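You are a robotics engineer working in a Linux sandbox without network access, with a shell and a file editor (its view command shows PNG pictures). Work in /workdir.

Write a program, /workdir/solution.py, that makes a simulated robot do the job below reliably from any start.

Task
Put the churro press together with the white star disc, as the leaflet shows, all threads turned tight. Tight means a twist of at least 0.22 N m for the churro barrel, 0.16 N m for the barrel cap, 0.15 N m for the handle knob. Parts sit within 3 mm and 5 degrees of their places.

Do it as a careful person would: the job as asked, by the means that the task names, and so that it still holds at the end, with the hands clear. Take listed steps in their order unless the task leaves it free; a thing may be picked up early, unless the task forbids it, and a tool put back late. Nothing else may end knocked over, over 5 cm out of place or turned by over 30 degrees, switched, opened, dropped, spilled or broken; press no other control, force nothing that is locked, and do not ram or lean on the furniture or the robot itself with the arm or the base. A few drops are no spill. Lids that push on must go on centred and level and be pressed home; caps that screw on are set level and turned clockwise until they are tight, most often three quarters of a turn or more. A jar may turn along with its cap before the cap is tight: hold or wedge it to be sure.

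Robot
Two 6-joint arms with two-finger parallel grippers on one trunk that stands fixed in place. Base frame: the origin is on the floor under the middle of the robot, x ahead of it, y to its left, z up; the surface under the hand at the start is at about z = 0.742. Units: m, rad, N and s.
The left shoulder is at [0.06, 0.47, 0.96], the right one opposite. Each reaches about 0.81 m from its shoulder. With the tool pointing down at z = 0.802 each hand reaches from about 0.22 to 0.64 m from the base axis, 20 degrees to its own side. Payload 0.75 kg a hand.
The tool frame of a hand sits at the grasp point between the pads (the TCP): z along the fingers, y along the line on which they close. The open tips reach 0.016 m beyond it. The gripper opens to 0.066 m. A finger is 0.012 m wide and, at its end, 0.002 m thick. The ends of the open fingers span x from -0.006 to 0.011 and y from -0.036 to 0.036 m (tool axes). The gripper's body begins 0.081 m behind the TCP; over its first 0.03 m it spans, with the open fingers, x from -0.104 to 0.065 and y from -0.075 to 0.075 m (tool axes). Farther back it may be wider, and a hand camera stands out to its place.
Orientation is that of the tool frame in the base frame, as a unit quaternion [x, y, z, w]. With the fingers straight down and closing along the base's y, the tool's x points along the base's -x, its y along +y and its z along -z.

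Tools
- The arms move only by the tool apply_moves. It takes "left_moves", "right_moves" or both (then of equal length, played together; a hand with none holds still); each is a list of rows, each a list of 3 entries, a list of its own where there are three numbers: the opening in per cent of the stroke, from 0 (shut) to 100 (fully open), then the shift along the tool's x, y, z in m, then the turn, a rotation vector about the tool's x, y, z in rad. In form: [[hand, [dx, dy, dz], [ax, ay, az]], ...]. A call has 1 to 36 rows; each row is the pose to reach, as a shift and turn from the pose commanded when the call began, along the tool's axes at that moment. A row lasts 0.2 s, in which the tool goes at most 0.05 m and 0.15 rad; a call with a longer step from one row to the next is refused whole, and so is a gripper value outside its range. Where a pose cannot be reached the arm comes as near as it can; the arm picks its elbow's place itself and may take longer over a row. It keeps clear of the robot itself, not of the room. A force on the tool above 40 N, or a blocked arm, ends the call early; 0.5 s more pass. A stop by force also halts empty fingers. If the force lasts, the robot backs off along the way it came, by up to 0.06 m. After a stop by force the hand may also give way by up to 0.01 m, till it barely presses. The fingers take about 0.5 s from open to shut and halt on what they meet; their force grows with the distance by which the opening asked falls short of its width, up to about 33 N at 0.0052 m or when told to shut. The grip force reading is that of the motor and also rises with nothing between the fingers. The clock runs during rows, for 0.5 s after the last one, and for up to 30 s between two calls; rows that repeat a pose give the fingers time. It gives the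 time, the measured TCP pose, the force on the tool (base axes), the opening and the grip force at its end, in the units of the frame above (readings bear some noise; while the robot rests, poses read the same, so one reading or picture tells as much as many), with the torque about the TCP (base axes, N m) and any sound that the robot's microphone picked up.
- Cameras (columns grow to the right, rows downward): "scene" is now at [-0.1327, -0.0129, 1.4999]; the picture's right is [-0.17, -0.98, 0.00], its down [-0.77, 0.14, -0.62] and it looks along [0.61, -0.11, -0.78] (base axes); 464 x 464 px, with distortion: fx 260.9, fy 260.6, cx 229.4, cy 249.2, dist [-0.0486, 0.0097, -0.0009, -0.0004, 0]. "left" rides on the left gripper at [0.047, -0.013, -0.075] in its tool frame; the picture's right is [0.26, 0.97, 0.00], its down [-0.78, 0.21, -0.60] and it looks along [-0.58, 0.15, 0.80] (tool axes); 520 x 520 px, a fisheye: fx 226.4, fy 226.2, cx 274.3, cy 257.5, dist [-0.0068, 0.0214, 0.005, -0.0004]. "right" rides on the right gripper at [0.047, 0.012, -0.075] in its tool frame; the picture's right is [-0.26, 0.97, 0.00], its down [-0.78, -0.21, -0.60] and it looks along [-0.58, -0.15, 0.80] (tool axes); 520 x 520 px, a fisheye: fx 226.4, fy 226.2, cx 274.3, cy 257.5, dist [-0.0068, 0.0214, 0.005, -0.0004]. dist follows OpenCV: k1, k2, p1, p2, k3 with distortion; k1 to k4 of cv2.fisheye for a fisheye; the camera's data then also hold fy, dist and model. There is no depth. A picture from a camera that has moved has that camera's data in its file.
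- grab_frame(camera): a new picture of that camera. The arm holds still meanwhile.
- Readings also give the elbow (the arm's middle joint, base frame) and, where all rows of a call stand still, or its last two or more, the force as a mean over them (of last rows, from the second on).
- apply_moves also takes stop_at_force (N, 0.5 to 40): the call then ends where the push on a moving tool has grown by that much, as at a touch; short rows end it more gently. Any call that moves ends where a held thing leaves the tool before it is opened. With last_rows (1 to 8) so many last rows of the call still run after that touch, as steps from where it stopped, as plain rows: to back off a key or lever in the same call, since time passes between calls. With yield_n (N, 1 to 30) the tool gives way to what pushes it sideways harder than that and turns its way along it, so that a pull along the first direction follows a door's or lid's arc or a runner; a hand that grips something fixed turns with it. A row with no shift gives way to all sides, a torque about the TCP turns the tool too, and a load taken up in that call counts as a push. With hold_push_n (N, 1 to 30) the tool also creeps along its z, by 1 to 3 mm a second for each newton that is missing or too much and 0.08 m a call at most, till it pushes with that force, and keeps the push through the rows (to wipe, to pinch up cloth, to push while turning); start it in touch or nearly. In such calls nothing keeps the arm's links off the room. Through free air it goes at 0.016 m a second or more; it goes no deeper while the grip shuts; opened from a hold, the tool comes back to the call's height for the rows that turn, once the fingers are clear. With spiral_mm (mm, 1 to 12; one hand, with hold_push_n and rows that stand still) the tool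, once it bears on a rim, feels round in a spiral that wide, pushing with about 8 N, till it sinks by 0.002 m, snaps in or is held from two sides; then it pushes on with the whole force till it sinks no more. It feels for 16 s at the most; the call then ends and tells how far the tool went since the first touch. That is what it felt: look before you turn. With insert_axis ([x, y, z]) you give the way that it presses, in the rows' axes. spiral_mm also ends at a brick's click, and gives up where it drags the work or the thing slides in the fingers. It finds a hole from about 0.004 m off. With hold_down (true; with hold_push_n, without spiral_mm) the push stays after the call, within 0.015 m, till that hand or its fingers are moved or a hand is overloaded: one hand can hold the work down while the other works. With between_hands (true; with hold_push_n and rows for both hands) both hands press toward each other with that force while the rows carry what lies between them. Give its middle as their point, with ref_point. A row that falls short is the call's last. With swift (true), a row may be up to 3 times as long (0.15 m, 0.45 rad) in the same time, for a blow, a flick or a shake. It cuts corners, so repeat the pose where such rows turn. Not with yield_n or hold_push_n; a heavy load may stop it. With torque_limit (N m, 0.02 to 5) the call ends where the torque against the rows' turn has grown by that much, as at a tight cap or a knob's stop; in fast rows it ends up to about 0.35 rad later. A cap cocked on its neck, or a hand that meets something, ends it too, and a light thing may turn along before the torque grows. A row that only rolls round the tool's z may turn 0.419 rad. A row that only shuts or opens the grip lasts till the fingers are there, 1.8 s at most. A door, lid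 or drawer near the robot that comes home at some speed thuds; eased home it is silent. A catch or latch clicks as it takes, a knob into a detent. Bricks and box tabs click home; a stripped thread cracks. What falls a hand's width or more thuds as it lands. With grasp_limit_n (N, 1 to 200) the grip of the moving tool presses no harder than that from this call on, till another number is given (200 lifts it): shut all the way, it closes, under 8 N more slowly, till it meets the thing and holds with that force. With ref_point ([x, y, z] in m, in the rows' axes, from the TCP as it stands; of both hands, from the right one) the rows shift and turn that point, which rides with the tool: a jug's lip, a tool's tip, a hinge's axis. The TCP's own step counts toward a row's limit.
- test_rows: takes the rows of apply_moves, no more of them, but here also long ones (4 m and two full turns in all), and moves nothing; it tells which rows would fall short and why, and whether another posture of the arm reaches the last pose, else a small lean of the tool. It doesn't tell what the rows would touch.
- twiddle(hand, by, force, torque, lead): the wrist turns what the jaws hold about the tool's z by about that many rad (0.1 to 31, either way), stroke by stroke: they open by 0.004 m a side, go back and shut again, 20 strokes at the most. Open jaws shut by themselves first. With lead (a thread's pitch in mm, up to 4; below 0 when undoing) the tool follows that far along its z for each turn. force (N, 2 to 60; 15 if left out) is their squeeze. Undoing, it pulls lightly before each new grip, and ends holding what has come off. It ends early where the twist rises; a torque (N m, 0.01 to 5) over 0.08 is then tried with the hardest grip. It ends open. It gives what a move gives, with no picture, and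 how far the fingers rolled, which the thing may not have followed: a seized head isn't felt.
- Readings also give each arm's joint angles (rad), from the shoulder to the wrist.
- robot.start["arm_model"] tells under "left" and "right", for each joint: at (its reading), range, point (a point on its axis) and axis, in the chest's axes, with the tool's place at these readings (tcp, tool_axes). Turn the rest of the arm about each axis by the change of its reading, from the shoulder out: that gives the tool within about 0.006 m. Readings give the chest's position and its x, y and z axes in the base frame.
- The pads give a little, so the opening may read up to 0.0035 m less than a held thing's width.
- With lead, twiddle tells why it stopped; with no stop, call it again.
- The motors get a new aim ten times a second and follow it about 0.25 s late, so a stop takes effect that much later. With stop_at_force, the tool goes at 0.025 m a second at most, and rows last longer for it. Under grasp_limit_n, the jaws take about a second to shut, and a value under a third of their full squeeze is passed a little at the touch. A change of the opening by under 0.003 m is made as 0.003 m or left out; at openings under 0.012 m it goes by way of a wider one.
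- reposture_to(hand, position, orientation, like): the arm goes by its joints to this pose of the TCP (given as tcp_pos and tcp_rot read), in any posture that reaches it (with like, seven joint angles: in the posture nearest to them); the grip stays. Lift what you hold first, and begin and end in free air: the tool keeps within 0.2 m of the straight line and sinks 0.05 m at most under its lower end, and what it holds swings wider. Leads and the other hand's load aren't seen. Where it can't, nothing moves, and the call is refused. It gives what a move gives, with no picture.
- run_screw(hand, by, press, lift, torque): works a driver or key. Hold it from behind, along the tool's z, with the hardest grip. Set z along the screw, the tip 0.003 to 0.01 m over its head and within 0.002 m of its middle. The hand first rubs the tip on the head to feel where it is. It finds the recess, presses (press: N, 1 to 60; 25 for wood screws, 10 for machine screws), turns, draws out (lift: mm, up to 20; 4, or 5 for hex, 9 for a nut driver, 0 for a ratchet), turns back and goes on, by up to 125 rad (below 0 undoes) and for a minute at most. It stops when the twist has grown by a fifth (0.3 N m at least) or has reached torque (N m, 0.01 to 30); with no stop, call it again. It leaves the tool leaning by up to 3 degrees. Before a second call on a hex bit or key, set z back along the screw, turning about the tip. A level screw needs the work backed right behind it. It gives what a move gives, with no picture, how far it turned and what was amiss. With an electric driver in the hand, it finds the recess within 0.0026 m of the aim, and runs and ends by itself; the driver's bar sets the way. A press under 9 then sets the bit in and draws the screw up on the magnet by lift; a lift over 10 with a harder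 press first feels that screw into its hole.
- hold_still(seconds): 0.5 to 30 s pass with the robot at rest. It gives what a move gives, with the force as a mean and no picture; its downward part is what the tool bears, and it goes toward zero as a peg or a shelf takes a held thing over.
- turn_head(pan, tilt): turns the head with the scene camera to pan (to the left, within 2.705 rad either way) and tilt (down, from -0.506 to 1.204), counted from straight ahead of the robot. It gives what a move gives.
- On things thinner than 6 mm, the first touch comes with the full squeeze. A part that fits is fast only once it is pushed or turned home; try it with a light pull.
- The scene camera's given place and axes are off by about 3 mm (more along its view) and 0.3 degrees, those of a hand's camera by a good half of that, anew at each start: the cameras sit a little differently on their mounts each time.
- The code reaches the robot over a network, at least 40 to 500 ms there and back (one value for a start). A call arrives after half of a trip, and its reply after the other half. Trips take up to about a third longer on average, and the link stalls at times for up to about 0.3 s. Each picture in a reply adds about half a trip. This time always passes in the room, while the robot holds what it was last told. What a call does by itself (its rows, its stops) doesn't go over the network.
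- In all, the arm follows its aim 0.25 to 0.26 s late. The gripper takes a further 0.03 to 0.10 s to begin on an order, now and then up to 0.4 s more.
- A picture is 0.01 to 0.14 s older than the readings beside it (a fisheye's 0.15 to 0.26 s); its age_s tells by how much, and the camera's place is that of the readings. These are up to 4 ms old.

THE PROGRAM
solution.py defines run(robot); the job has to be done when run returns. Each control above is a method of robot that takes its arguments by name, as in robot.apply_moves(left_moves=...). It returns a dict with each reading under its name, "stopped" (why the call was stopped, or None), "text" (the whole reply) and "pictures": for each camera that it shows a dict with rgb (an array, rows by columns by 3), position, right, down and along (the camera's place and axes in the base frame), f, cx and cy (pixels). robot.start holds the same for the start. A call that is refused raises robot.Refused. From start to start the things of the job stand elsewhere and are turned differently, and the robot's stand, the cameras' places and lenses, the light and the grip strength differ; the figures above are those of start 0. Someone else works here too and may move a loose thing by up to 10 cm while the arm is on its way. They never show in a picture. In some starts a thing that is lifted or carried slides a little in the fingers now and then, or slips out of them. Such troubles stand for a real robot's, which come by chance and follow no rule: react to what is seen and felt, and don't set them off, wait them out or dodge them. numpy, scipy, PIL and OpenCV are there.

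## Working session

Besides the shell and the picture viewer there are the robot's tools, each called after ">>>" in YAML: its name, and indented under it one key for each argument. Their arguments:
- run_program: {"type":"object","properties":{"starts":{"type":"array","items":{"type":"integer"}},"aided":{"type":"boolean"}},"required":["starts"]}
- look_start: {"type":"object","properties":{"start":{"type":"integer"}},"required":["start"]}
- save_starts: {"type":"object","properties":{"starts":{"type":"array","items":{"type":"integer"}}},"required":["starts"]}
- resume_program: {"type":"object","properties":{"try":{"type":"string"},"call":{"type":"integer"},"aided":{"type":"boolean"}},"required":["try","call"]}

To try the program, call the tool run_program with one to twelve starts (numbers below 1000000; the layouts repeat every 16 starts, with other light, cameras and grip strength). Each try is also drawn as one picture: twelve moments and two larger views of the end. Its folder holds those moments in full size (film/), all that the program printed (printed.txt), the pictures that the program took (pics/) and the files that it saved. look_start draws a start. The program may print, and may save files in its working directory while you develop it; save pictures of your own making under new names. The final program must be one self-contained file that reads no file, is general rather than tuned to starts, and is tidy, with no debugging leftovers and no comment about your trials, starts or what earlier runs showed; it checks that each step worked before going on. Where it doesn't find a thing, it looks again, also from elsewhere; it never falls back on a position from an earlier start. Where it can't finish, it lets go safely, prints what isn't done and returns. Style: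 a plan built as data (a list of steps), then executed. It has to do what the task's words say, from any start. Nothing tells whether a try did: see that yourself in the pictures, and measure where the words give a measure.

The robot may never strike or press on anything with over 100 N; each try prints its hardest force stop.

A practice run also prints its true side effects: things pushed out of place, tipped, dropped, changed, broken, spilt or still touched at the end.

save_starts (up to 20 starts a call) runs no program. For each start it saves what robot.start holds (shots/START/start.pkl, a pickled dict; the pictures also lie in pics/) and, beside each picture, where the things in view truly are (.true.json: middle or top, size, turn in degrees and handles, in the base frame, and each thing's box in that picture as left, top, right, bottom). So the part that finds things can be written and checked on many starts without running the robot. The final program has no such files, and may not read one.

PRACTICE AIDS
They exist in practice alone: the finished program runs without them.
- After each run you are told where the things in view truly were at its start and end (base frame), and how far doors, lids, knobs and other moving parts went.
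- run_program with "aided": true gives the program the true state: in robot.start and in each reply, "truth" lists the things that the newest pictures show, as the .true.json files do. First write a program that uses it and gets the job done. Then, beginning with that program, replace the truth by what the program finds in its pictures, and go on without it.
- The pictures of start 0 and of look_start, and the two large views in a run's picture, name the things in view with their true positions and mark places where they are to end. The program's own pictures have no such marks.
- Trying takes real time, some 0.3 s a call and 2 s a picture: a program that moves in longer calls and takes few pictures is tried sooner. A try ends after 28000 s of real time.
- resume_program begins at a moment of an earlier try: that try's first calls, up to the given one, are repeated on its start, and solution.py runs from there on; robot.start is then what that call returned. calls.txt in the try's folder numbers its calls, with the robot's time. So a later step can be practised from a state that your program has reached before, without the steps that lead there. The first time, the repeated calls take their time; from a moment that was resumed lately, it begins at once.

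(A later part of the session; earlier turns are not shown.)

View /workdir/dev/sheet.png

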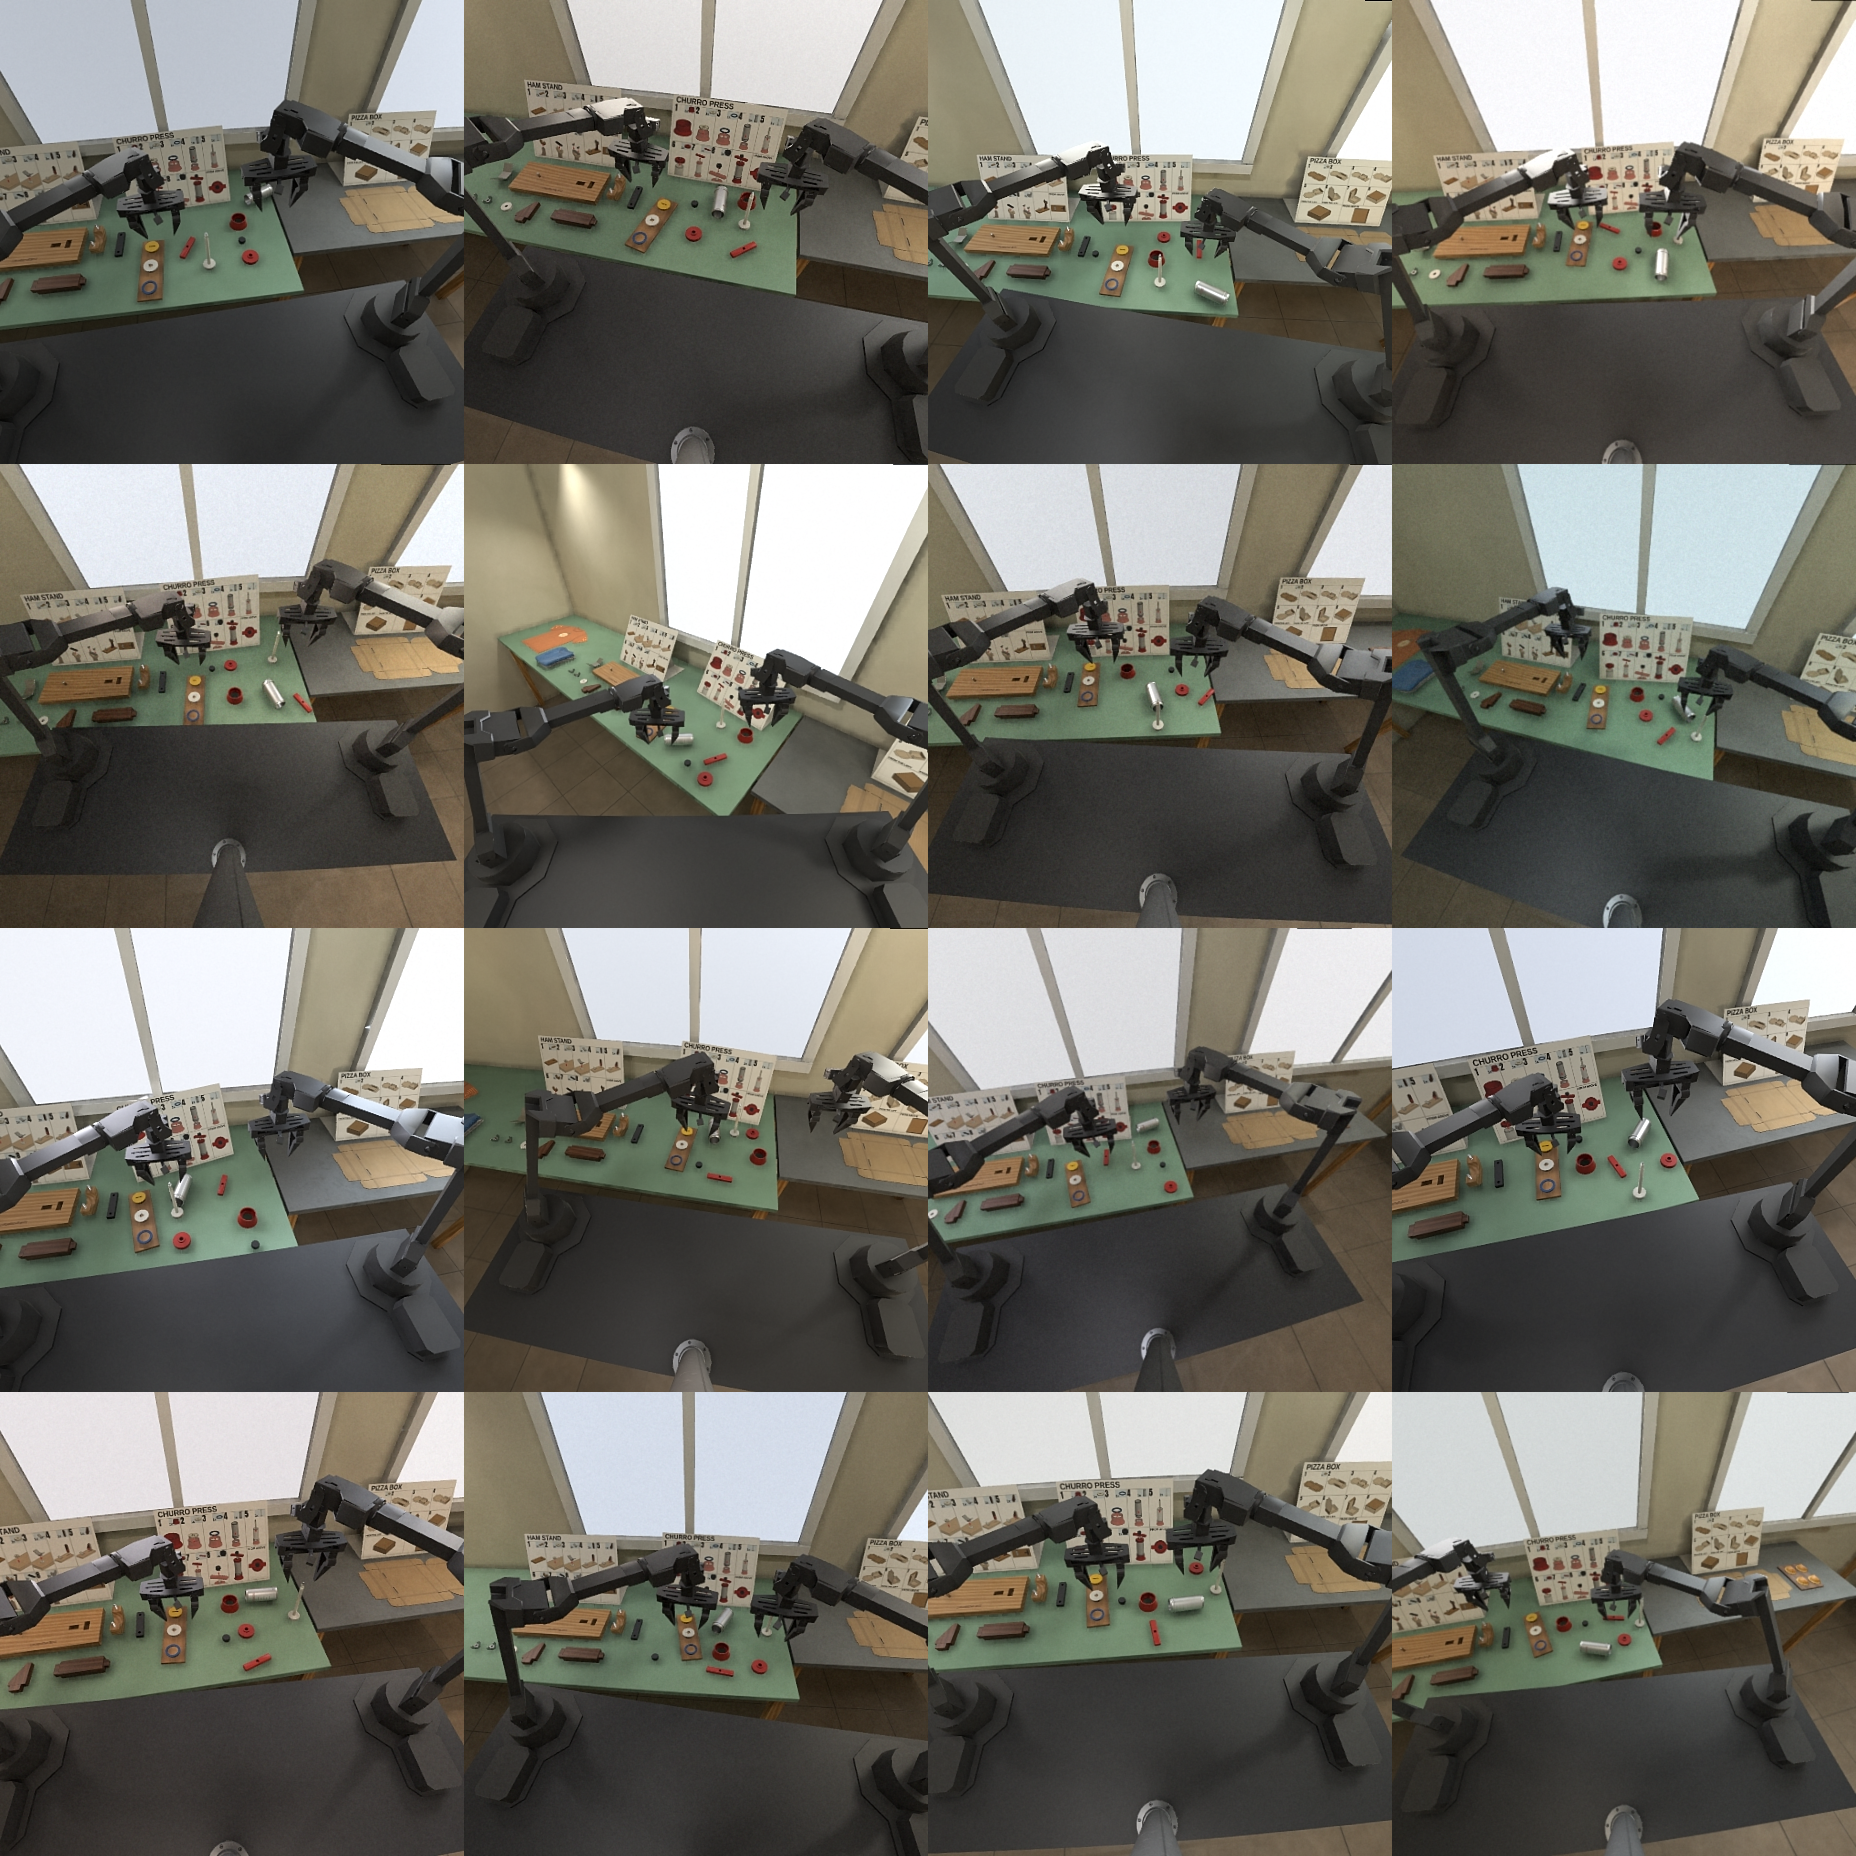

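```bash
cd /workdir; grep -o '{"name": "leaflet"[^}]*}' shots/*/pics/*.true.json | head; cat > dev/base0.py <<'E'
import numpy as np, cv2, pickle
from scipy.spatial.transform import Rotation as Rot
def rv(v): return Rot.from_rotvec(v).as_matrix()
def logr(R): return Rot.from_matrix(R).as_rotvec()
DOWN=np.diag([-1.,1,-1])
def down(yaw=0,pitch=0): return rv([0,0,yaw])@rv([0,-pitch,0])@DOWN
class Arm:
    def __init__(s,robot,side):
        s.r=robot; s.side=side; s.last=robot.start
        s.cp,s.cR=s.pose(); s.g=100
    def pose(s):
        return np.array(s.last[s.side+'_tcp_pos']),Rot.from_quat(s.last[s.side+'_tcp_rot']).as_matrix()
    def go(s,p,R=None,g=None,step=.04,hold=1,**kw):
        R=s.cR if R is None else R; s.g=s.g if g is None else g
        d=s.cR.T@(np.array(p)-s.cp); w=logr(s.cR.T@R)
        n=max(1,int(np.ceil(max(np.linalg.norm(d)/step,np.linalg.norm(w)/.14))))
        rows=[[s.g,list(d*min(1,(i+1)/n)),list(w*min(1,(i+1)/n))] for i in range(n+hold)]
        s.last=s.r.apply_moves(**{s.side+'_moves':rows},**kw)
        s.cp=np.array(p,float); s.cR=R
        q,Q=s.pose()
        print(s.side,'cmd',np.round(p,4),'err',np.round((q-p)*1e3,1),np.round(np.degrees(logr(Q@R.T)),2),s.last['stopped'],s.last[s.side+'_wrist_force'],list(s.last.get('pictures',{})))
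        return s.last
    def cam_to(s,c,R):
        off=np.array([.047,-.013 if s.side=='left' else .012,-.075])
        return s.go(np.array(c)-R@off,R)
E
cat dev/base0.py > solution.py; cat >> solution.py <<'E'
def run(robot):
    L=Arm(robot,'left'); R=Arm(robot,'right')
    r=R.go([.3,-.35,1.05],down())
    print(r['text']); print(r.keys())
    for z in (.97,.90):
      for y in (.15,.08,0.01,-.06):
        L.cam_to([.59,y,z],down(-.2,.6))
        r=robot.grab_frame(camera='left')
    print(r['text']); print(r.keys()); print(r.get('truth'))
E
```

```text
shots/11/pics/000_left.true.json:{"name": "leaflet", "centre": [0.734, 0.09, 0.87], "size": [0.42, 0.193, 0.265], "yaw": -83.0, "tilt": 0, "foot_top_z": [0.737, 1.003], "box": [122, 291, 378, 449]}
shots/11/pics/000_right.true.json:{"name": "leaflet", "centre": [0.734, 0.09, 0.87], "size": [0.42, 0.193, 0.265], "yaw": -83.0, "tilt": 0, "foot_top_z": [0.737, 1.003], "box": [322, 268, 452, 411]}
shots/11/pics/000_scene.true.json:{"name": "leaflet", "centre": [0.734, 0.09, 0.87], "size": [0.42, 0.193, 0.265], "yaw": -83.0, "tilt": 0, "foot_top_z": [0.737, 1.003], "box": [74, 107, 215, 217]}
shots/14/pics/000_left.true.json:{"name": "leaflet", "centre": [0.763, 0.094, 0.881], "size": [0.42, 0.193, 0.265], "yaw": -91.0, "tilt": 0, "foot_top_z": [0.749, 1.014], "box": [83, 294, 313, 446]}
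shots/14/pics/000_right.true.json:{"name": "leaflet", "centre": [0.763, 0.094, 0.881], "size": [0.42, 0.193, 0.265], "yaw": -91.0, "tilt": 0, "foot_top_z": [0.749, 1.014], "box": [311, 269, 482, 420]}
shots/14/pics/000_scene.true.json:{"name": "leaflet", "centre": [0.763, 0.094, 0.881], "size": [0.42, 0.193, 0.265], "yaw": -91.0, "tilt": 0, "foot_top_z": [0.749, 1.014], "box": [127, 86, 245, 175]}
shots/4/pics/000_left.true.json:{"name": "leaflet", "centre": [0.724, 0.048, 0.865], "size": [0.42, 0.193, 0.265], "yaw": -81.0, "tilt": 0, "foot_top_z": [0.732, 0.997], "box": [96, 274, 317, 428]}
shots/4/pics/000_right.true.json:{"name": "leaflet", "centre": [0.724, 0.048, 0.865], "size": [0.42, 0.193, 0.265], "yaw": -81.0, "tilt": 0, "foot_top_z": [0.732, 0.997], "box": [322, 245, 499, 414]}
shots/4/pics/000_scene.true.json:{"name": "leaflet", "centre": [0.724, 0.048, 0.865], "size": [0.42, 0.193, 0.265], "yaw": -81.0, "tilt": 0, "foot_top_z": [0.732, 0.997], "box": [158, 110, 260, 192]}
shots/7/pics/000_left.true.json:{"name": "leaflet", "centre": [0.752, 0.129, 0.881], "size": [0.42, 0.193, 0.265], "yaw": -81.0, "tilt": 0, "foot_top_z": [0.748, 1.013], "box": [80, 246, 247, 425]}
```

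>>> run_program:
  starts: [4]
  aided: true

```text
start 4: the program ran to its end; ended at 14 s after 17 calls; force stops 0; side effects: none; picture: runs/003_start4/film.png
truly, at the start (base frame, m): churro press foot middle [0.352, -0.039, 0.75], turned 9.0 degrees; star disc middle [0.344, 0.13, 0.753], turned 90.0 degrees; sealing ring middle [0.259, 0.129, 0.752], turned 90.0 degrees; plunger middle [0.555, -0.222, 0.818], turned -59.0 degrees; cross handle middle [0.315, -0.32, 0.739], turned 31.0 degrees; churro barrel middle [0.35, -0.198, 0.759], turned -159.0 degrees; barrel cap middle [0.525, -0.026, 0.742], turned 178.0 degrees; handle knob middle [0.505, 0.059, 0.741], turned -11.0 degrees; disc board middle [0.344, 0.13, 0.741], turned -90.0 degrees; ribbon disc middle [0.429, 0.13, 0.753], turned 90.0 degrees; clamp bar middle [0.438, 0.277, 0.739], turned -86.0 degrees; hoof yoke middle [0.443, 0.352, 0.768], turned -86.0 degrees; wooden post middle [0.271, 0.448, 0.746], turned -86.0 degrees; leaflet middle [0.724, 0.048, 0.865], turned -81.0 degrees
truly, at the end (base frame, m): churro press foot middle [0.352, -0.039, 0.75], turned 9.0 degrees; star disc middle [0.344, 0.13, 0.753], turned 90.0 degrees; sealing ring middle [0.259, 0.129, 0.752], turned 90.0 degrees; plunger middle [0.555, -0.222, 0.818], turned -59.0 degrees; cross handle middle [0.315, -0.32, 0.739], turned 31.0 degrees; churro barrel middle [0.35, -0.198, 0.759], turned -159.0 degrees; barrel cap middle [0.525, -0.026, 0.742], turned 178.0 degrees; handle knob middle [0.505, 0.059, 0.741], turned -11.0 degrees; leaflet middle [0.731, -0.046, 0.865], turned -79.0 degrees; ribbon disc middle [0.429, 0.13, 0.753], turned 90.0 degrees; clamp bar middle [0.438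, 0.277, 0.739], turned -86.0 degrees; hoof yoke middle [0.443, 0.352, 0.768], turned -86.0 degrees; disc board middle [0.344, 0.13, 0.741], turned -90.0 degrees
346] err [  0.5 133.2  -0.9] [-0.42  0.43  0.15] None [-3.6, 2.2, 1.4] []
left cmd [ 0.6721 -0.0634  0.9346] err [ -0.5 201.9  -1.4] [-0.45  0.54  0.25] None [-3.2, 2.1, 0.9] []
left cmd [0.6721 0.1466 0.8646] err [ -2.2 202.6 -18.5] [-0.42  1.85  0.21] None [8.4, -1.7, -3.3] []
left cmd [0.6721 0.0766 0.8646] err [ -0.7 198.2  -0.9] [-0.67  0.56 -0.18] None [-7.4, 2.7, 0.7] []
left cmd [0.6721 0.0066 0.8646] err [  0.8 204.   -0.6] [-0.59  0.55  0.33] None [-8.1, 4.1, 0.7] []
left cmd [ 0.6721 -0.0634  0.8646] err [  0.3 200.6   1.7] [-0.34  0.53 -0.08] None [-10.1, 6.3, 0.0] []
taken
dict_keys(['stopped', 'text', 'taken', 'truth', 'pictures'])
[{'name': 'churro press foot', 'centre': [0.352, -0.039, 0.75], 'size': [0.071, 0.071, 0.036], 'yaw': 9.0, 'tilt': 0, 'foot_top_z': [0.732, 0.768]}, {'name': 'star disc', 'centre': [0.344, 0.13, 0.753], 'size': [0.05, 0.05, 0.006], 'yaw': 90.0, 'tilt': 0, 'foot_top_z': [0.75, 0.756]}, {'name': 'sealing ring', 'centre': [0.259, 0.129, 0.752], 'size': [0.05, 0.05, 0.004], 'yaw': 90.0, 'tilt': 0, 'foot_top_z': [0.75, 0.754]}, {'name': 'plunger', 'centre': [0.555, -0.222, 0.818], 'size': [0.043, 0.043, 0.173], 'yaw': -59.0, 'tilt': 0, 'foot_top_z': [0.732, 0.904]}, {'name': 'cross handle', 'centre': [0.315, -0.32, 0.739], 'size': [0.1, 0.022, 0.014], 'yaw': 31.0, 'tilt': 0, 'foot_top_z': [0.732, 0.746]}, {'name': 'churro barrel', 'centre': [0.35, -0.198, 0.759], 'size': [0.056, 0.056, 0.12], 'yaw': -159.0, 'tilt': 92, 'foot_top_z': [0.729, 0.788]}, {'name': 'barrel cap', 'centre': [0.525, -0.026, 0.742], 'size': [0.058, 0.058, 0.02], 'yaw': 178.0, 'tilt': 0, 'foot_top_z': [0.732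, 0.752]}, {'name': 'handle knob', 'centre': [0.505, 0.059, 0.741], 'size': [0.028, 0.028, 0.019], 'yaw': -11.0, 'tilt': 0, 'foot_top_z': [0.732, 0.751]}, {'name': 'leaflet', 'centre': [0.731, -0.046, 0.865], 'size': [0.42, 0.193, 0.265], 'yaw': -79.0, 'tilt': 0, 'foot_top_z': [0.732, 0.997]}, {'name': 'ribbon disc', 'centre': [0.429, 0.13, 0.753], 'size': [0.05, 0.05, 0.006], 'yaw': 90.0, 'tilt': 0, 'foot_top_z': [0.75, 0.756]}, {'name': 'clamp bar', 'centre': [0.438, 0.277, 0.739], 'size': [0.026, 0.112, 0.014], 'yaw': -86.0, 'tilt': 0, 'foot_top_z': [0.732, 0.746]}, {'name': 'hoof yoke', 'centre': [0.443, 0.352, 0.768], 'size': [0.032, 0.112, 0.072], 'yaw': -86.0, 'tilt': 0, 'foot_top_z': [0.732, 0.804]}, {'name': 'disc board', 'centre': [0.344, 0.13, 0.741], 'size': [0.08, 0.25, 0.018], 'yaw': -90.0, 'tilt': 0, 'foot_top_z': [0.732, 0.75]}]
```

```bash
cd /workdir; cut -c1-400 runs/003_start4/printed.txt | head -40; cat runs/003_start4/calls.txt | cut -c1-200; ls runs/003_start4 runs/003_start4/pics
```

```text
right cmd [ 0.3  -0.35  1.05] err [ 2.2  1.8 -0.6] [ 0.23 -0.11 -0.23] None [4.6, 2.0, 2.7] []
t: 1.6
left_tcp_pos: [0.332, 0.1184, 0.9842]
left_tcp_rot: [0.002, 1.0, 0.005, -0.004]
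left_wrist_force: [1.3, -2.2, 1.6]
left_torque: [0.05, 0.07, 0.0]
left_opening: 0.066
left_grip_force: 0.1
left_joint angles: [0.913, 0.318, 0.0, 1.396, 0.0, 1.442, 0.908]
left_elbow: [0.152, 0.351, 1.226]
right_tcp_pos: [0.3022, -0.3482, 1.0494]
right_tcp_rot: [0.002, 1.0, 0.002, 0.001]
right_wrist_force: [4.6, 2.0, 2.7]
right_torque: [-0.03, -0.06, 0.01]
right_opening: 0.066
right_grip_force: 0.0
right_joint angles: [0.464, -0.291, 0.0, 1.913, 0.003, 1.517, 0.466]
right_elbow: [0.0341, -0.4831, 1.2641]
right joints allow a turn about the tool's z of: [2.443, -3.491]
chest position: [-0.0001, 0.0001, 0.96]
chest axes: [[1.0, 0.0, 0.0], [0.0, 1.0, 0.0], [0.0, 0.0, 1.0]]
head pan, tilt: [-0.024, 1.063]
dict_keys(['stopped', 'text', 't', 'left_tcp_pos', 'left_tcp_rot', 'left_wrist_force', 'left_torque', 'left_opening', 'left_grip_force', 'left_joint angles', 'left_elbow', 'right_tcp_pos', 'right_tcp_rot', 'right_wrist_force', 'right_torque', 'right_opening', 'right_grip_force', 'right_joint angles', 'right_elbow', "right joints allow a turn about the tool's z of", 'chest position', 'chest axes', 
left cmd [0.6721 0.1466 0.9346] err [ 2.6 -1.   4.8] [-0.71  0.09  0.19] None [0.5, -0.5, 1.5] []
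left cmd [0.6721 0.0766 0.9346] err [ 1.  64.7 -0.6] [-0.46  0.43  0.26] None [-2.7, 1.8, 0.5] []
left cmd [0.6721 0.0066 0.9346] err [  0.5 133.2  -0.9] [-0.42  0.43  0.15] None [-3.6, 2.2, 1.4] []
left cmd [ 0.6721 -0.0634  0.9346] err [ -0.5 201.9  -1.4] [-0.45  0.54  0.25] None [-3.2, 2.1, 0.9] []
left cmd [0.6721 0.1466 0.8646] err [ -2.2 202.6 -18.5] [-0.42  1.85  0.21] None [8.4, -1.7, -3.3] []
left cmd [0.6721 0.0766 0.8646] err [ -0.7 198.2  -0.9] [-0.67  0.56 -0.18] None [-7.4, 2.7, 0.7] []
left cmd [0.6721 0.0066 0.8646] err [  0.8 204.   -0.6] [-0.59  0.55  0.33] None [-8.1, 4.1, 0.7] []
left cmd [ 0.6721 -0.0634  0.8646] err [  0.3 200.6   1.7] [-0.34  0.53 -0.08] None [-10.1, 6.3, 0.0] []
taken
dict_keys(['stopped', 'text', 'taken', 'truth', 'pictures'])
[{'name': 'churro press foot', 'centre': [0.352, -0.039, 0.75], 'size': [0.071, 0.071, 0.036], 'yaw': 9.0, 'tilt': 0, 'foot_top_z': [0.732, 0.768]}, {'name': 'star disc', 'centre': [0.344, 0.13, 0.753], 'size': [0.05, 0.05, 0.006], 'yaw': 90.0, 'tilt': 0, 'foot_top_z': [0.75, 0.756]}, {'name': 'sealing ring', 'centre': [0.259, 0.129, 0.752], 'size': [0.05, 0.05, 0.004], 'yaw': 90.0, 'tilt': 0, 'fo
1 1.6 s apply_moves
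2 4.2 s apply_moves
3 4.3 s grab_frame
4 5.2 s apply_moves
5 5.3 s grab_frame
6 6.2 s apply_moves
7 6.4 s grab_frame
8 7.2 s apply_moves
9 7.4 s grab_frame
10 9.7 s apply_moves
11 9.8 s grab_frame
12 11.1 s apply_moves
13 11.2 s grab_frame
14 12.5 s apply_moves
15 12.6 s grab_frame
16 13.9 s apply_moves
17 14.0 s grab_frame
runs/003_start4:
calls.txt
film
film.png
pics
printed.txt
solution.py

runs/003_start4/pics:
000_left.json
000_left.png
000_right.json
000_right.png
000_scene.json
000_scene.png
003_left.json
003_left.png
006_left.json
006_left.png
008_left.json
008_left.png
010_left.json
010_left.png
012_left.json
012_left.png
015_left.json
015_left.png
017_left.json
017_left.png
019_left.json
019_left.png
```

```bash
cd /workdir; python3 -c "
from PIL import Image
im=Image.open('runs/003_start4/pics/003_left.png').rotate(180).resize((1300,1300),Image.LANCZOS); im.crop((0,100,1300,1000)).save('dev/v.png')"
```

```text
(no output)
```

View /workdir/dev/v.png

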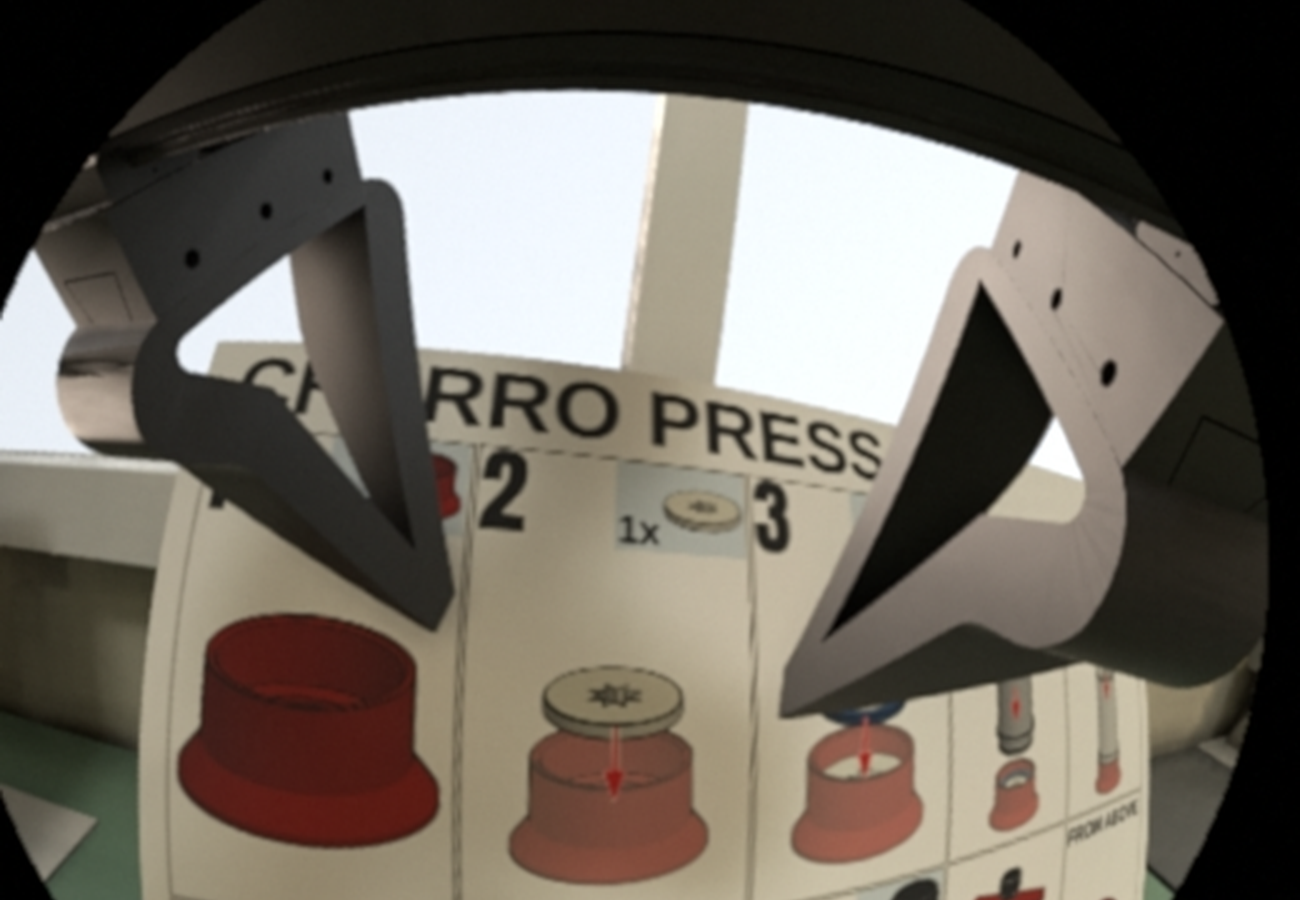

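```bash
cd /workdir; cat > dev/kin.py <<'E'
import numpy as np, cv2, pickle
from scipy.spatial.transform import Rotation as Rot
def rv(v): return Rot.from_rotvec(v).as_matrix()
def logr(R): return Rot.from_matrix(R).as_rotvec()
def unit(v): v=np.asarray(v,float); return v/np.linalg.norm(v)
def Rx(a): c,s=np.cos(a),np.sin(a); return np.array([[1,0,0],[0,c,-s],[0,s,c]])
def Ry(a): c,s=np.cos(a),np.sin(a); return np.array([[c,0,s],[0,1,0],[-s,0,c]])
def Rz(a): c,s=np.cos(a),np.sin(a); return np.array([[c,-s,0],[s,c,0],[0,0,1]])
DOWN=np.diag([-1.,1,-1])
def down(yaw=0,pitch=0,roll=0): return Rz(yaw)@Ry(-pitch)@DOWN@Rz(roll)
MIR=np.diag([1.,-1,1])
SH=np.array([.06,-.47,.96]); UA=(.0595,.3); FA=.3; HL=.1997
LO=np.array([-3.054,-1.815,.035,-3.054,-1.832,-3.054]); HI=np.array([3.054,1.221,3.106,3.054,2.199,3.054])
def fk(side,q):
    A=Rz(q[0])@Ry(q[1]); e=SH+A@[UA[0],0,UA[1]]
    B=A@Ry(q[2]-np.pi/2); w=e+B[:,0]*FA
    R=B@Rx(q[3])@Ry(q[4]+np.pi/2)@Rz(q[5]); p=w+HL*R[:,2]
    if side=='left': return MIR@p,MIR@R@MIR,MIR@e,MIR@w
    return p,R,e,w
def ik(side,p,R,flip=False):
    p=np.asarray(p,float)
    if side=='left': p,R=MIR@p,MIR@R@MIR
    w=p-HL*R[:,2]-SH; r=np.hypot(w[0],w[1]); d=np.linalg.norm(w); U=np.hypot(*UA); a0=np.arctan2(*UA)
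    if d>U+FA-1e-4: return None
    q0=np.arctan2(w[1],w[0]); bend=np.arccos((d*d-U*U-FA*FA)/(2*U*FA))
    q1=np.arctan2(r,w[2])-np.arctan2(FA*np.sin(bend),U+FA*np.cos(bend))-a0; q2=bend+a0
    B=Rz(q0)@Ry(q1+q2-np.pi/2); z=B.T@R[:,2]
    q4=np.arccos(np.clip(z[0],-1,1)); q3=np.arctan2(z[1],-z[2])
    if flip: q4=-q4; q3=q3-np.pi*np.sign(q3)
    C=(B@Rx(q3)@Ry(q4+np.pi/2)).T@R
    return np.array([q0,q1,q2,q3,q4,np.arctan2(C[1,0],C[0,0])])
def shoulder(side): return MIR@SH if side=='left' else SH.copy()
def radial(side,p): d=np.asarray(p)[:2]-shoulder(side)[:2]; return np.arctan2(d[1],d[0])
E
cat > dev/t.py <<'E'
from kin import *
for s in range(4):
    d=pickle.load(open(f'../shots/{s}/start.pkl','rb'))
    for side in ('left','right'):
        m=d['arm_model'][side]; q=np.delete(m['at'],2)
        p,R,e,w=fk(side,q)
        print(side,np.round((p-d[side+'_tcp_pos'])*1e3,1),np.round(logr(R.T@Rot.from_quat(d[side+'_tcp_rot']).as_matrix()),4),np.round((e-d[side+'_elbow'])*1e3,1),np.round(ik(side,p,R)-q,5))
E
cd dev; python3 t.py; cd ..
cat > dev/arm1.py <<'E'
class Arm:
    def __init__(s,robot,side):
        s.r=robot; s.side=side; s.last=robot.start
        s.cp,s.cR=s.pose(); s.g=100
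    def pose(s):
        return np.array(s.last[s.side+'_tcp_pos']),Rot.from_quat(s.last[s.side+'_tcp_rot']).as_matrix()
    def go(s,p,R=None,g=None,step=.04,hold=1,**kw):
        R=s.cR if R is None else R; s.g=s.g if g is None else g
        q=ik(s.side,p,R)
        if q is None or (q<LO).any() or (q>HI).any(): print('unreachable',p,q); return None
        q0=ik(s.side,s.cp,s.cR)
        d=s.cR.T@(np.array(p)-s.cp); w=logr(s.cR.T@R)
        if abs(q[5]-q0[5])>3.3: w=w-2*np.pi*unit(w)
        n=max(1,int(np.ceil(max(np.linalg.norm(d)/step,np.linalg.norm(w)/.145))))
        rows=[[s.g,list(d*min(1,(i+1)/n)),list(w*min(1,(i+1)/n))] for i in range(n+hold)]
        s.last=s.r.apply_moves(**{s.side+'_moves':rows[:36]},**kw)
        s.cp=np.array(p,float); s.cR=R
        q,Q=s.pose()
        print(s.side,'cmd',np.round(p,4),'err',np.round((q-p)*1e3,1),np.round(np.degrees(logr(Q@R.T)),2),s.last['stopped'],s.last[s.side+'_wrist_force'])
        if np.linalg.norm(q-p)>.03: print(s.last['text']); s.cp,s.cR=q,Q
        return s.last
LOG=[]
def shot(a,tag,cam=None):
    cam=cam or a.side
    r=a.r.grab_frame(camera=cam)
    LOG.append(dict(tag=tag,cam=cam,side=a.side,pic=r['pictures'][cam],truth=r.get('truth'),state={k:v for k,v in a.last.items() if k not in('pictures','text')},cmd=(a.cp,a.cR)))
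    return r
E
cat dev/kin.py dev/arm1.py > solution.py; cat >> solution.py <<'E'
def run(robot):
    L=Arm(robot,'left'); R=Arm(robot,'right')
    T={t['name']:t for t in robot.start['truth']}
    def upd(r): T.update({t['name']:t for t in r['truth']})
    R.go([.3,-.42,1.05],down())
    for a,us in ((L,(.13,.13,.0)),(R,(-.02,-.14))):
        for z in (.90,.80):
          for u in us:
            lf=T['leaflet']; yw=np.radians(lf['yaw']+90); n=np.array([np.cos(yw),np.sin(yw),0]); t=np.cross([0,0,1],n)
            c=np.array(lf['centre'])+u*t+n*(-.095+(z-.735)*.35); c[2]=z
            Rt=down(.5*(yw+radial(a.side,c)),1.05)
            p=c-Rt[:,2]*.07
            if a is R and z<.85: p[2]+=.0; 
            if a is R and u<-.1: p[2]=max(p[2],.99); p[0]-=.02
            a.go(p,Rt); upd(shot(a,'leaf'))
        a.go([.45,a.cp[1],1.05]); a.go([.3,.42*np.sign(shoulder(a.side)[1]),1.05],down())
    shot(L,'scene','scene')
    for a,names in ((L,['star disc','sealing ring','handle knob','barrel cap','churro press foot']),(R,['churro barrel','cross handle'])):
        for nm in names:
            c=np.array(T[nm]['centre']); c[2]=T[nm]['foot_top_z'][1]
            for pitch,dy in ((0,0),(.5,0),(.8,.0)):
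                Rt=down(radial(a.side,c)+dy,pitch,2.9 if pitch>.7 else 0)
                if a.go(c+[0,0,.12],Rt) is None: continue
                upd(shot(a,nm+' far')); c=np.array(T[nm]['centre']); c[2]=T[nm]['foot_top_z'][1]
                if a.go(c+[0,0,.035],Rt) is None: continue
                upd(shot(a,nm))
                a.go(c+[0,0,.12],Rt)
        a.go(a.cp+[0,0,.1]); a.go([.3,.42*np.sign(shoulder(a.side)[1]),1.05],down())
    pickle.dump(LOG,open('log.pkl','wb'))
E
```

```text
left [-0.1  0.1 -0.1] [ 0.0006 -0.0015 -0.0002] [ 0.1  0.4 -0.3] [ 0.  0. -0.  0.  0.  0.]
right [-0.   0.  -0.2] [-0.0006 -0.0005  0.0004] [ 0.3 -0.1 -0.2] [ 0. -0.  0.  0. -0.  0.]
left [-0.3  0.1 -0.1] [0.0002 0.     0.0006] [-0.1  0.6 -0. ] [-0. -0. -0.  0.  0.  0.]
right [-0.  -0.1  0.1] [-0.0009 -0.0005  0.0005] [-0.2 -0.2 -0.1] [ 0. -0.  0. -0.  0.  0.]
left [-0.2  0.  -0.1] [ 0.0012 -0.0004 -0.0002] [-0.2  0.3 -0.6] [-0.  0.  0. -0. -0. -0.]
right [-0.   0.   0.2] [ 0.001  -0.001  -0.0002] [-0.5  0.5  0.4] [-0.  0. -0.  0.  0. -0.]
left [-0.1  0.2  0.3] [-0.0006 -0.0015 -0.0002] [-0.3  0.4 -0.2] [ 0.  0. -0.  0.  0.  0.]
right [-0.1  0.3  0. ] [ 0.0006 -0.0014  0.0005] [ 0.5  0.2 -0.4] [ 0.  0.  0.  0. -0.  0.]
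```

>>> run_program:
  starts: [11]
  aided: true

```text
start 11: the program ran to its end; ended at 105 s after 89 calls; force stops 0; side effects: none; picture: runs/004_start11/film.png
truly, at the start (base frame, m): churro press foot middle [0.443, -0.013, 0.755], turned -117.0 degrees; star disc middle [0.462, 0.118, 0.758], turned 88.0 degrees; sealing ring middle [0.377, 0.121, 0.757], turned 88.0 degrees; plunger middle [0.291, -0.167, 0.824], turned -5.0 degrees; cross handle middle [0.412, -0.118, 0.745], turned -162.0 degrees; churro barrel middle [0.532, -0.231, 0.764], turned -37.0 degrees; barrel cap middle [0.397, -0.302, 0.747], turned 64.0 degrees; handle knob middle [0.565, -0.006, 0.747], turned 108.0 degrees; disc board middle [0.462, 0.118, 0.746], turned -92.0 degrees; ribbon disc middle [0.547, 0.116, 0.758], turned 88.0 degrees; clamp bar middle [0.473, 0.285, 0.744], turned -87.0 degrees; hoof yoke middle [0.479, 0.36, 0.773], turned -87.0 degrees; leaflet middle [0.734, 0.09, 0.87], turned -83.0 degrees; wooden post middle [0.308, 0.458, 0.751], turned -87.0 degrees
truly, at the end (base frame, m): churro press foot middle [0.443, -0.013, 0.755], turned -117.0 degrees; star disc middle [0.462, 0.118, 0.758], turned 88.0 degrees; sealing ring middle [0.377, 0.121, 0.757], turned 88.0 degrees; plunger middle [0.291, -0.167, 0.824], turned -5.0 degrees; cross handle middle [0.412, -0.118, 0.745], turned -162.0 degrees; churro barrel middle [0.532, -0.231, 0.764], turned -37.0 degrees; barrel cap middle [0.397, -0.302, 0.747], turned 64.0 degrees; handle knob middle [0.565, -0.006, 0.747], turned 108.0 degrees; disc board middle [0.462, 0.118, 0.746], turned -92.0 degrees; ribbon disc middle [0.547, 0.116, 0.758], turned 88.0 degrees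; leaflet middle [0.734, 0.09, 0.87], turned -83.0 degrees; clamp bar middle [0.473, 0.285, 0.744], turned -87.0 degrees; hoof yoke middle [0.479, 0.36, 0.773], turned -87.0 degrees
truly, parts that move: brown pizza box inner wall turns from 90 (shut) to 0 (open) degrees: 0 at the start, 0 to 0 on the way, 0 at the end; brown pizza box right front ear turns from 90 (shut) to 0 (open) degrees: -0 at the start, -0 to -0 on the way, -0 at the end; brown pizza box wall top turns from 90 (shut) to 0 (open) degrees: -0 at the start, -0 to -0 on the way, -0 at the end
0.0, 1.0, 0.0], [0.0, 0.0, 1.0]]
head pan, tilt: [-0.215, 0.972]
right cmd [ 0.412 -0.118  0.787] err [ 115.3 -110.4  115.5] [-81.17 -58.87 134.86] None [4.5, 1.6, -1.0]
t: 99.1
left_tcp_pos: [0.4351, 0.0033, 0.9923]
left_tcp_rot: [0.861, -0.34, 0.322, 0.198]
left_wrist_force: [5.0, -5.8, -1.1]
left_torque: [-0.1, -0.09, 0.01]
left_opening: 0.0661
left_grip_force: 0.0
left_joint angles: [0.883, 0.393, 0.0, 1.447, 0.059, 0.529, -3.051]
left_elbow: [0.1681, 0.339, 1.214]
right_tcp_pos: [0.5273, -0.2284, 0.9025]
right_tcp_rot: [0.896, 0.237, 0.367, -0.082]
right_wrist_force: [4.5, 1.6, -1.0]
right_torque: [-0.03, -0.04, 0.02]
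right_opening: 0.0661
right_grip_force: 0.0
right_joint angles: [0.476, 0.309, 0.0, 1.911, 0.024, 0.148, 3.077]
right_elbow: [0.1919, -0.402, 1.2282]
right hand out of reach, approached as far as the arm can: row 1 (row 1: joint 6 at its end (1 is at the shoulder); short by 0.007 m and 0.105 rad)
right joints allow a turn about the tool's z of: [0.0, -6.109]
chest position: [-0.0001, 0.0001, 0.9599]
chest axes: [[1.0, 0.0, 0.0], [0.0, 1.0, 0.0], [0.0, 0.0, 1.0]]
head pan, tilt: [-0.215, 0.972]
right cmd [ 0.412 -0.118  0.872] err [ 114.7 -109.4   30.5] [-79.6  -59.17 133.  ] None [4.6, 2.0, -3.3]
t: 100.1
left_tcp_pos: [0.4351, 0.0033, 0.9923]
left_tcp_rot: [0.861, -0.34, 0.322, 0.198]
left_wrist_force: [5.5, -6.4, -0.7]
left_torque: [-0.09, -0.08, 0.04]
left_opening: 0.0661
left_grip_force: 0.0
left_joint angles: [0.883, 0.393, 0.0, 1.447, 0.059, 0.529, -3.051]
left_elbow: [0.1681, 0.339, 1.214]
right_tcp_pos: [0.5267, -0.2274, 0.9025]
right_tcp_rot: [0.9, 0.221, 0.364, -0.093]
right_wrist_force: [4.6, 2.0, -3.3]
right_torque: [0.0, -0.13, 0.0]
right_opening: 0.0661
right_grip_force: 0.1
right_joint angles: [0.475, 0.309, 0.0, 1.911, 0.073, 0.148, 3.065]
right_elbow: [0.1919, -0.402, 1.2282]
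right hand out of reach, approached as far as the arm can: row 1 (row 1: joint 6 at its end (1 is at the shoulder); short by 0.007 m and 0.105 rad)
right joints allow a turn about the tool's z of: [0.0, -6.109]
chest position: [-0.0001, 0.0001, 0.9599]
chest axes: [[1.0, 0.0, 0.0], [0.0, 1.0, 0.0], [0.0, 0.0, 1.0]]
head pan, tilt: [-0.215, 0.972]
unreachable [ 0.412 -0.118  0.872] [ 0.78539816  0.30669888  2.07225396 -3.14159265  0.03736019 -0.24159265]
unreachable [ 0.5267 -0.2274  1.0025] [0.4752243  0.15344031 1.76269791 0.02487755 0.45534444 3.11732515]
right cmd [ 0.3  -0.42  1.05] err [ 0.9 -3.1  0.3] [ 0.46 -0.57 -0.46] None [4.6, -0.4, 1.2]
```

```bash
cd /workdir; cat > dev/cam.py <<'E'
import numpy as np, cv2
def camR(pic): 
    M=np.array([pic['right'],pic['down'],pic['along']],float).T
    u,_,vt=np.linalg.svd(M); return u@vt
def proj(pic,X):
    X=np.asarray(X,float); x,y,z=X[...,0],X[...,1],X[...,2]; k=pic['dist']
    if pic['model']=='fisheye':
        r=np.hypot(x,y)+1e-12; t=np.arctan2(r,z); t2=t*t
        s=t*(1+t2*(k[0]+t2*(k[1]+t2*(k[2]+t2*k[3]))))/r; u,v=x*s,y*s
    else:
        a,b=x/z,y/z; r2=a*a+b*b; s=1+r2*(k[0]+r2*(k[1]+r2*k[4]))
        u=a*s+2*k[2]*a*b+k[3]*(r2+2*a*a); v=b*s+k[2]*(r2+2*b*b)+2*k[3]*a*b
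    return np.stack([pic['cx']+pic['f']*u,pic['cy']+pic['fy']*v],-1)
def wproj(pic,P): return proj(pic,(np.asarray(P)-pic['position'])@camR(pic))
def view(pic,target,f=700,n=600,up=(0,0,1)):
    z=np.asarray(target)-pic['position']; z/=np.linalg.norm(z); x=np.cross(z,up); x/=np.linalg.norm(x); y=np.cross(z,x)
    u,v=np.meshgrid((np.arange(n)-n/2)/f,(np.arange(n)-n/2)/f)
    D=z+u[...,None]*x+v[...,None]*y
    m=proj(pic,D@camR(pic)).astype(np.float32)
    return cv2.remap(pic['rgb'],m[...,0],m[...,1],cv2.INTER_CUBIC)
def sheet(ims,cols,fn='/workdir/dev/v.png'):
    h=max(i.shape[0] for i in ims); w=max(i.shape[1] for i in ims)
    ims=[np.pad(i,((0,h-i.shape[0]),(0,w-i.shape[1]),(0,0))) for i in ims]
    while len(ims)%cols: ims.append(np.zeros_like(ims[0]))
    cv2.imwrite(fn,np.vstack([np.hstack(ims[i:i+cols]) for i in range(0,len(ims),cols)])[...,::-1])
E
cd dev; cat > t.py <<'E'
from kin import *; from cam import *
L=pickle.load(open('../runs/004_start11/log.pkl','rb'))
print([(i,l['tag']) for i,l in enumerate(L)])
ims=[]
for l in L:
    if l['tag']=='leaf':
        p=np.array(l['state'][l['side']+'_tcp_pos']); R=Rot.from_quat(l['state'][l['side']+'_tcp_rot']).as_matrix()
        ims.append(view(l['pic'],p+R[:,2]*.1,f=400,n=600))
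sheet(ims,3)
E
python3 t.py
```

```text
[(0, 'leaf'), (1, 'leaf'), (2, 'leaf'), (3, 'leaf'), (4, 'leaf'), (5, 'leaf'), (6, 'leaf'), (7, 'leaf'), (8, 'leaf'), (9, 'leaf'), (10, 'scene'), (11, 'star disc far'), (12, 'star disc'), (13, 'star disc far'), (14, 'star disc'), (15, 'star disc far'), (16, 'sealing ring far'), (17, 'sealing ring'), (18, 'sealing ring far'), (19, 'sealing ring'), (20, 'handle knob far'), (21, 'handle knob'), (22, 'handle knob far'), (23, 'handle knob'), (24, 'churro press foot far'), (25, 'churro press foot'), (26, 'churro press foot far'), (27, 'churro press foot'), (28, 'churro barrel far'), (29, 'churro barrel'), (30, 'churro barrel far'), (31, 'churro barrel'), (32, 'churro barrel far'), (33, 'cross handle far'), (34, 'cross handle'), (35, 'cross handle far'), (36, 'cross handle')]
```

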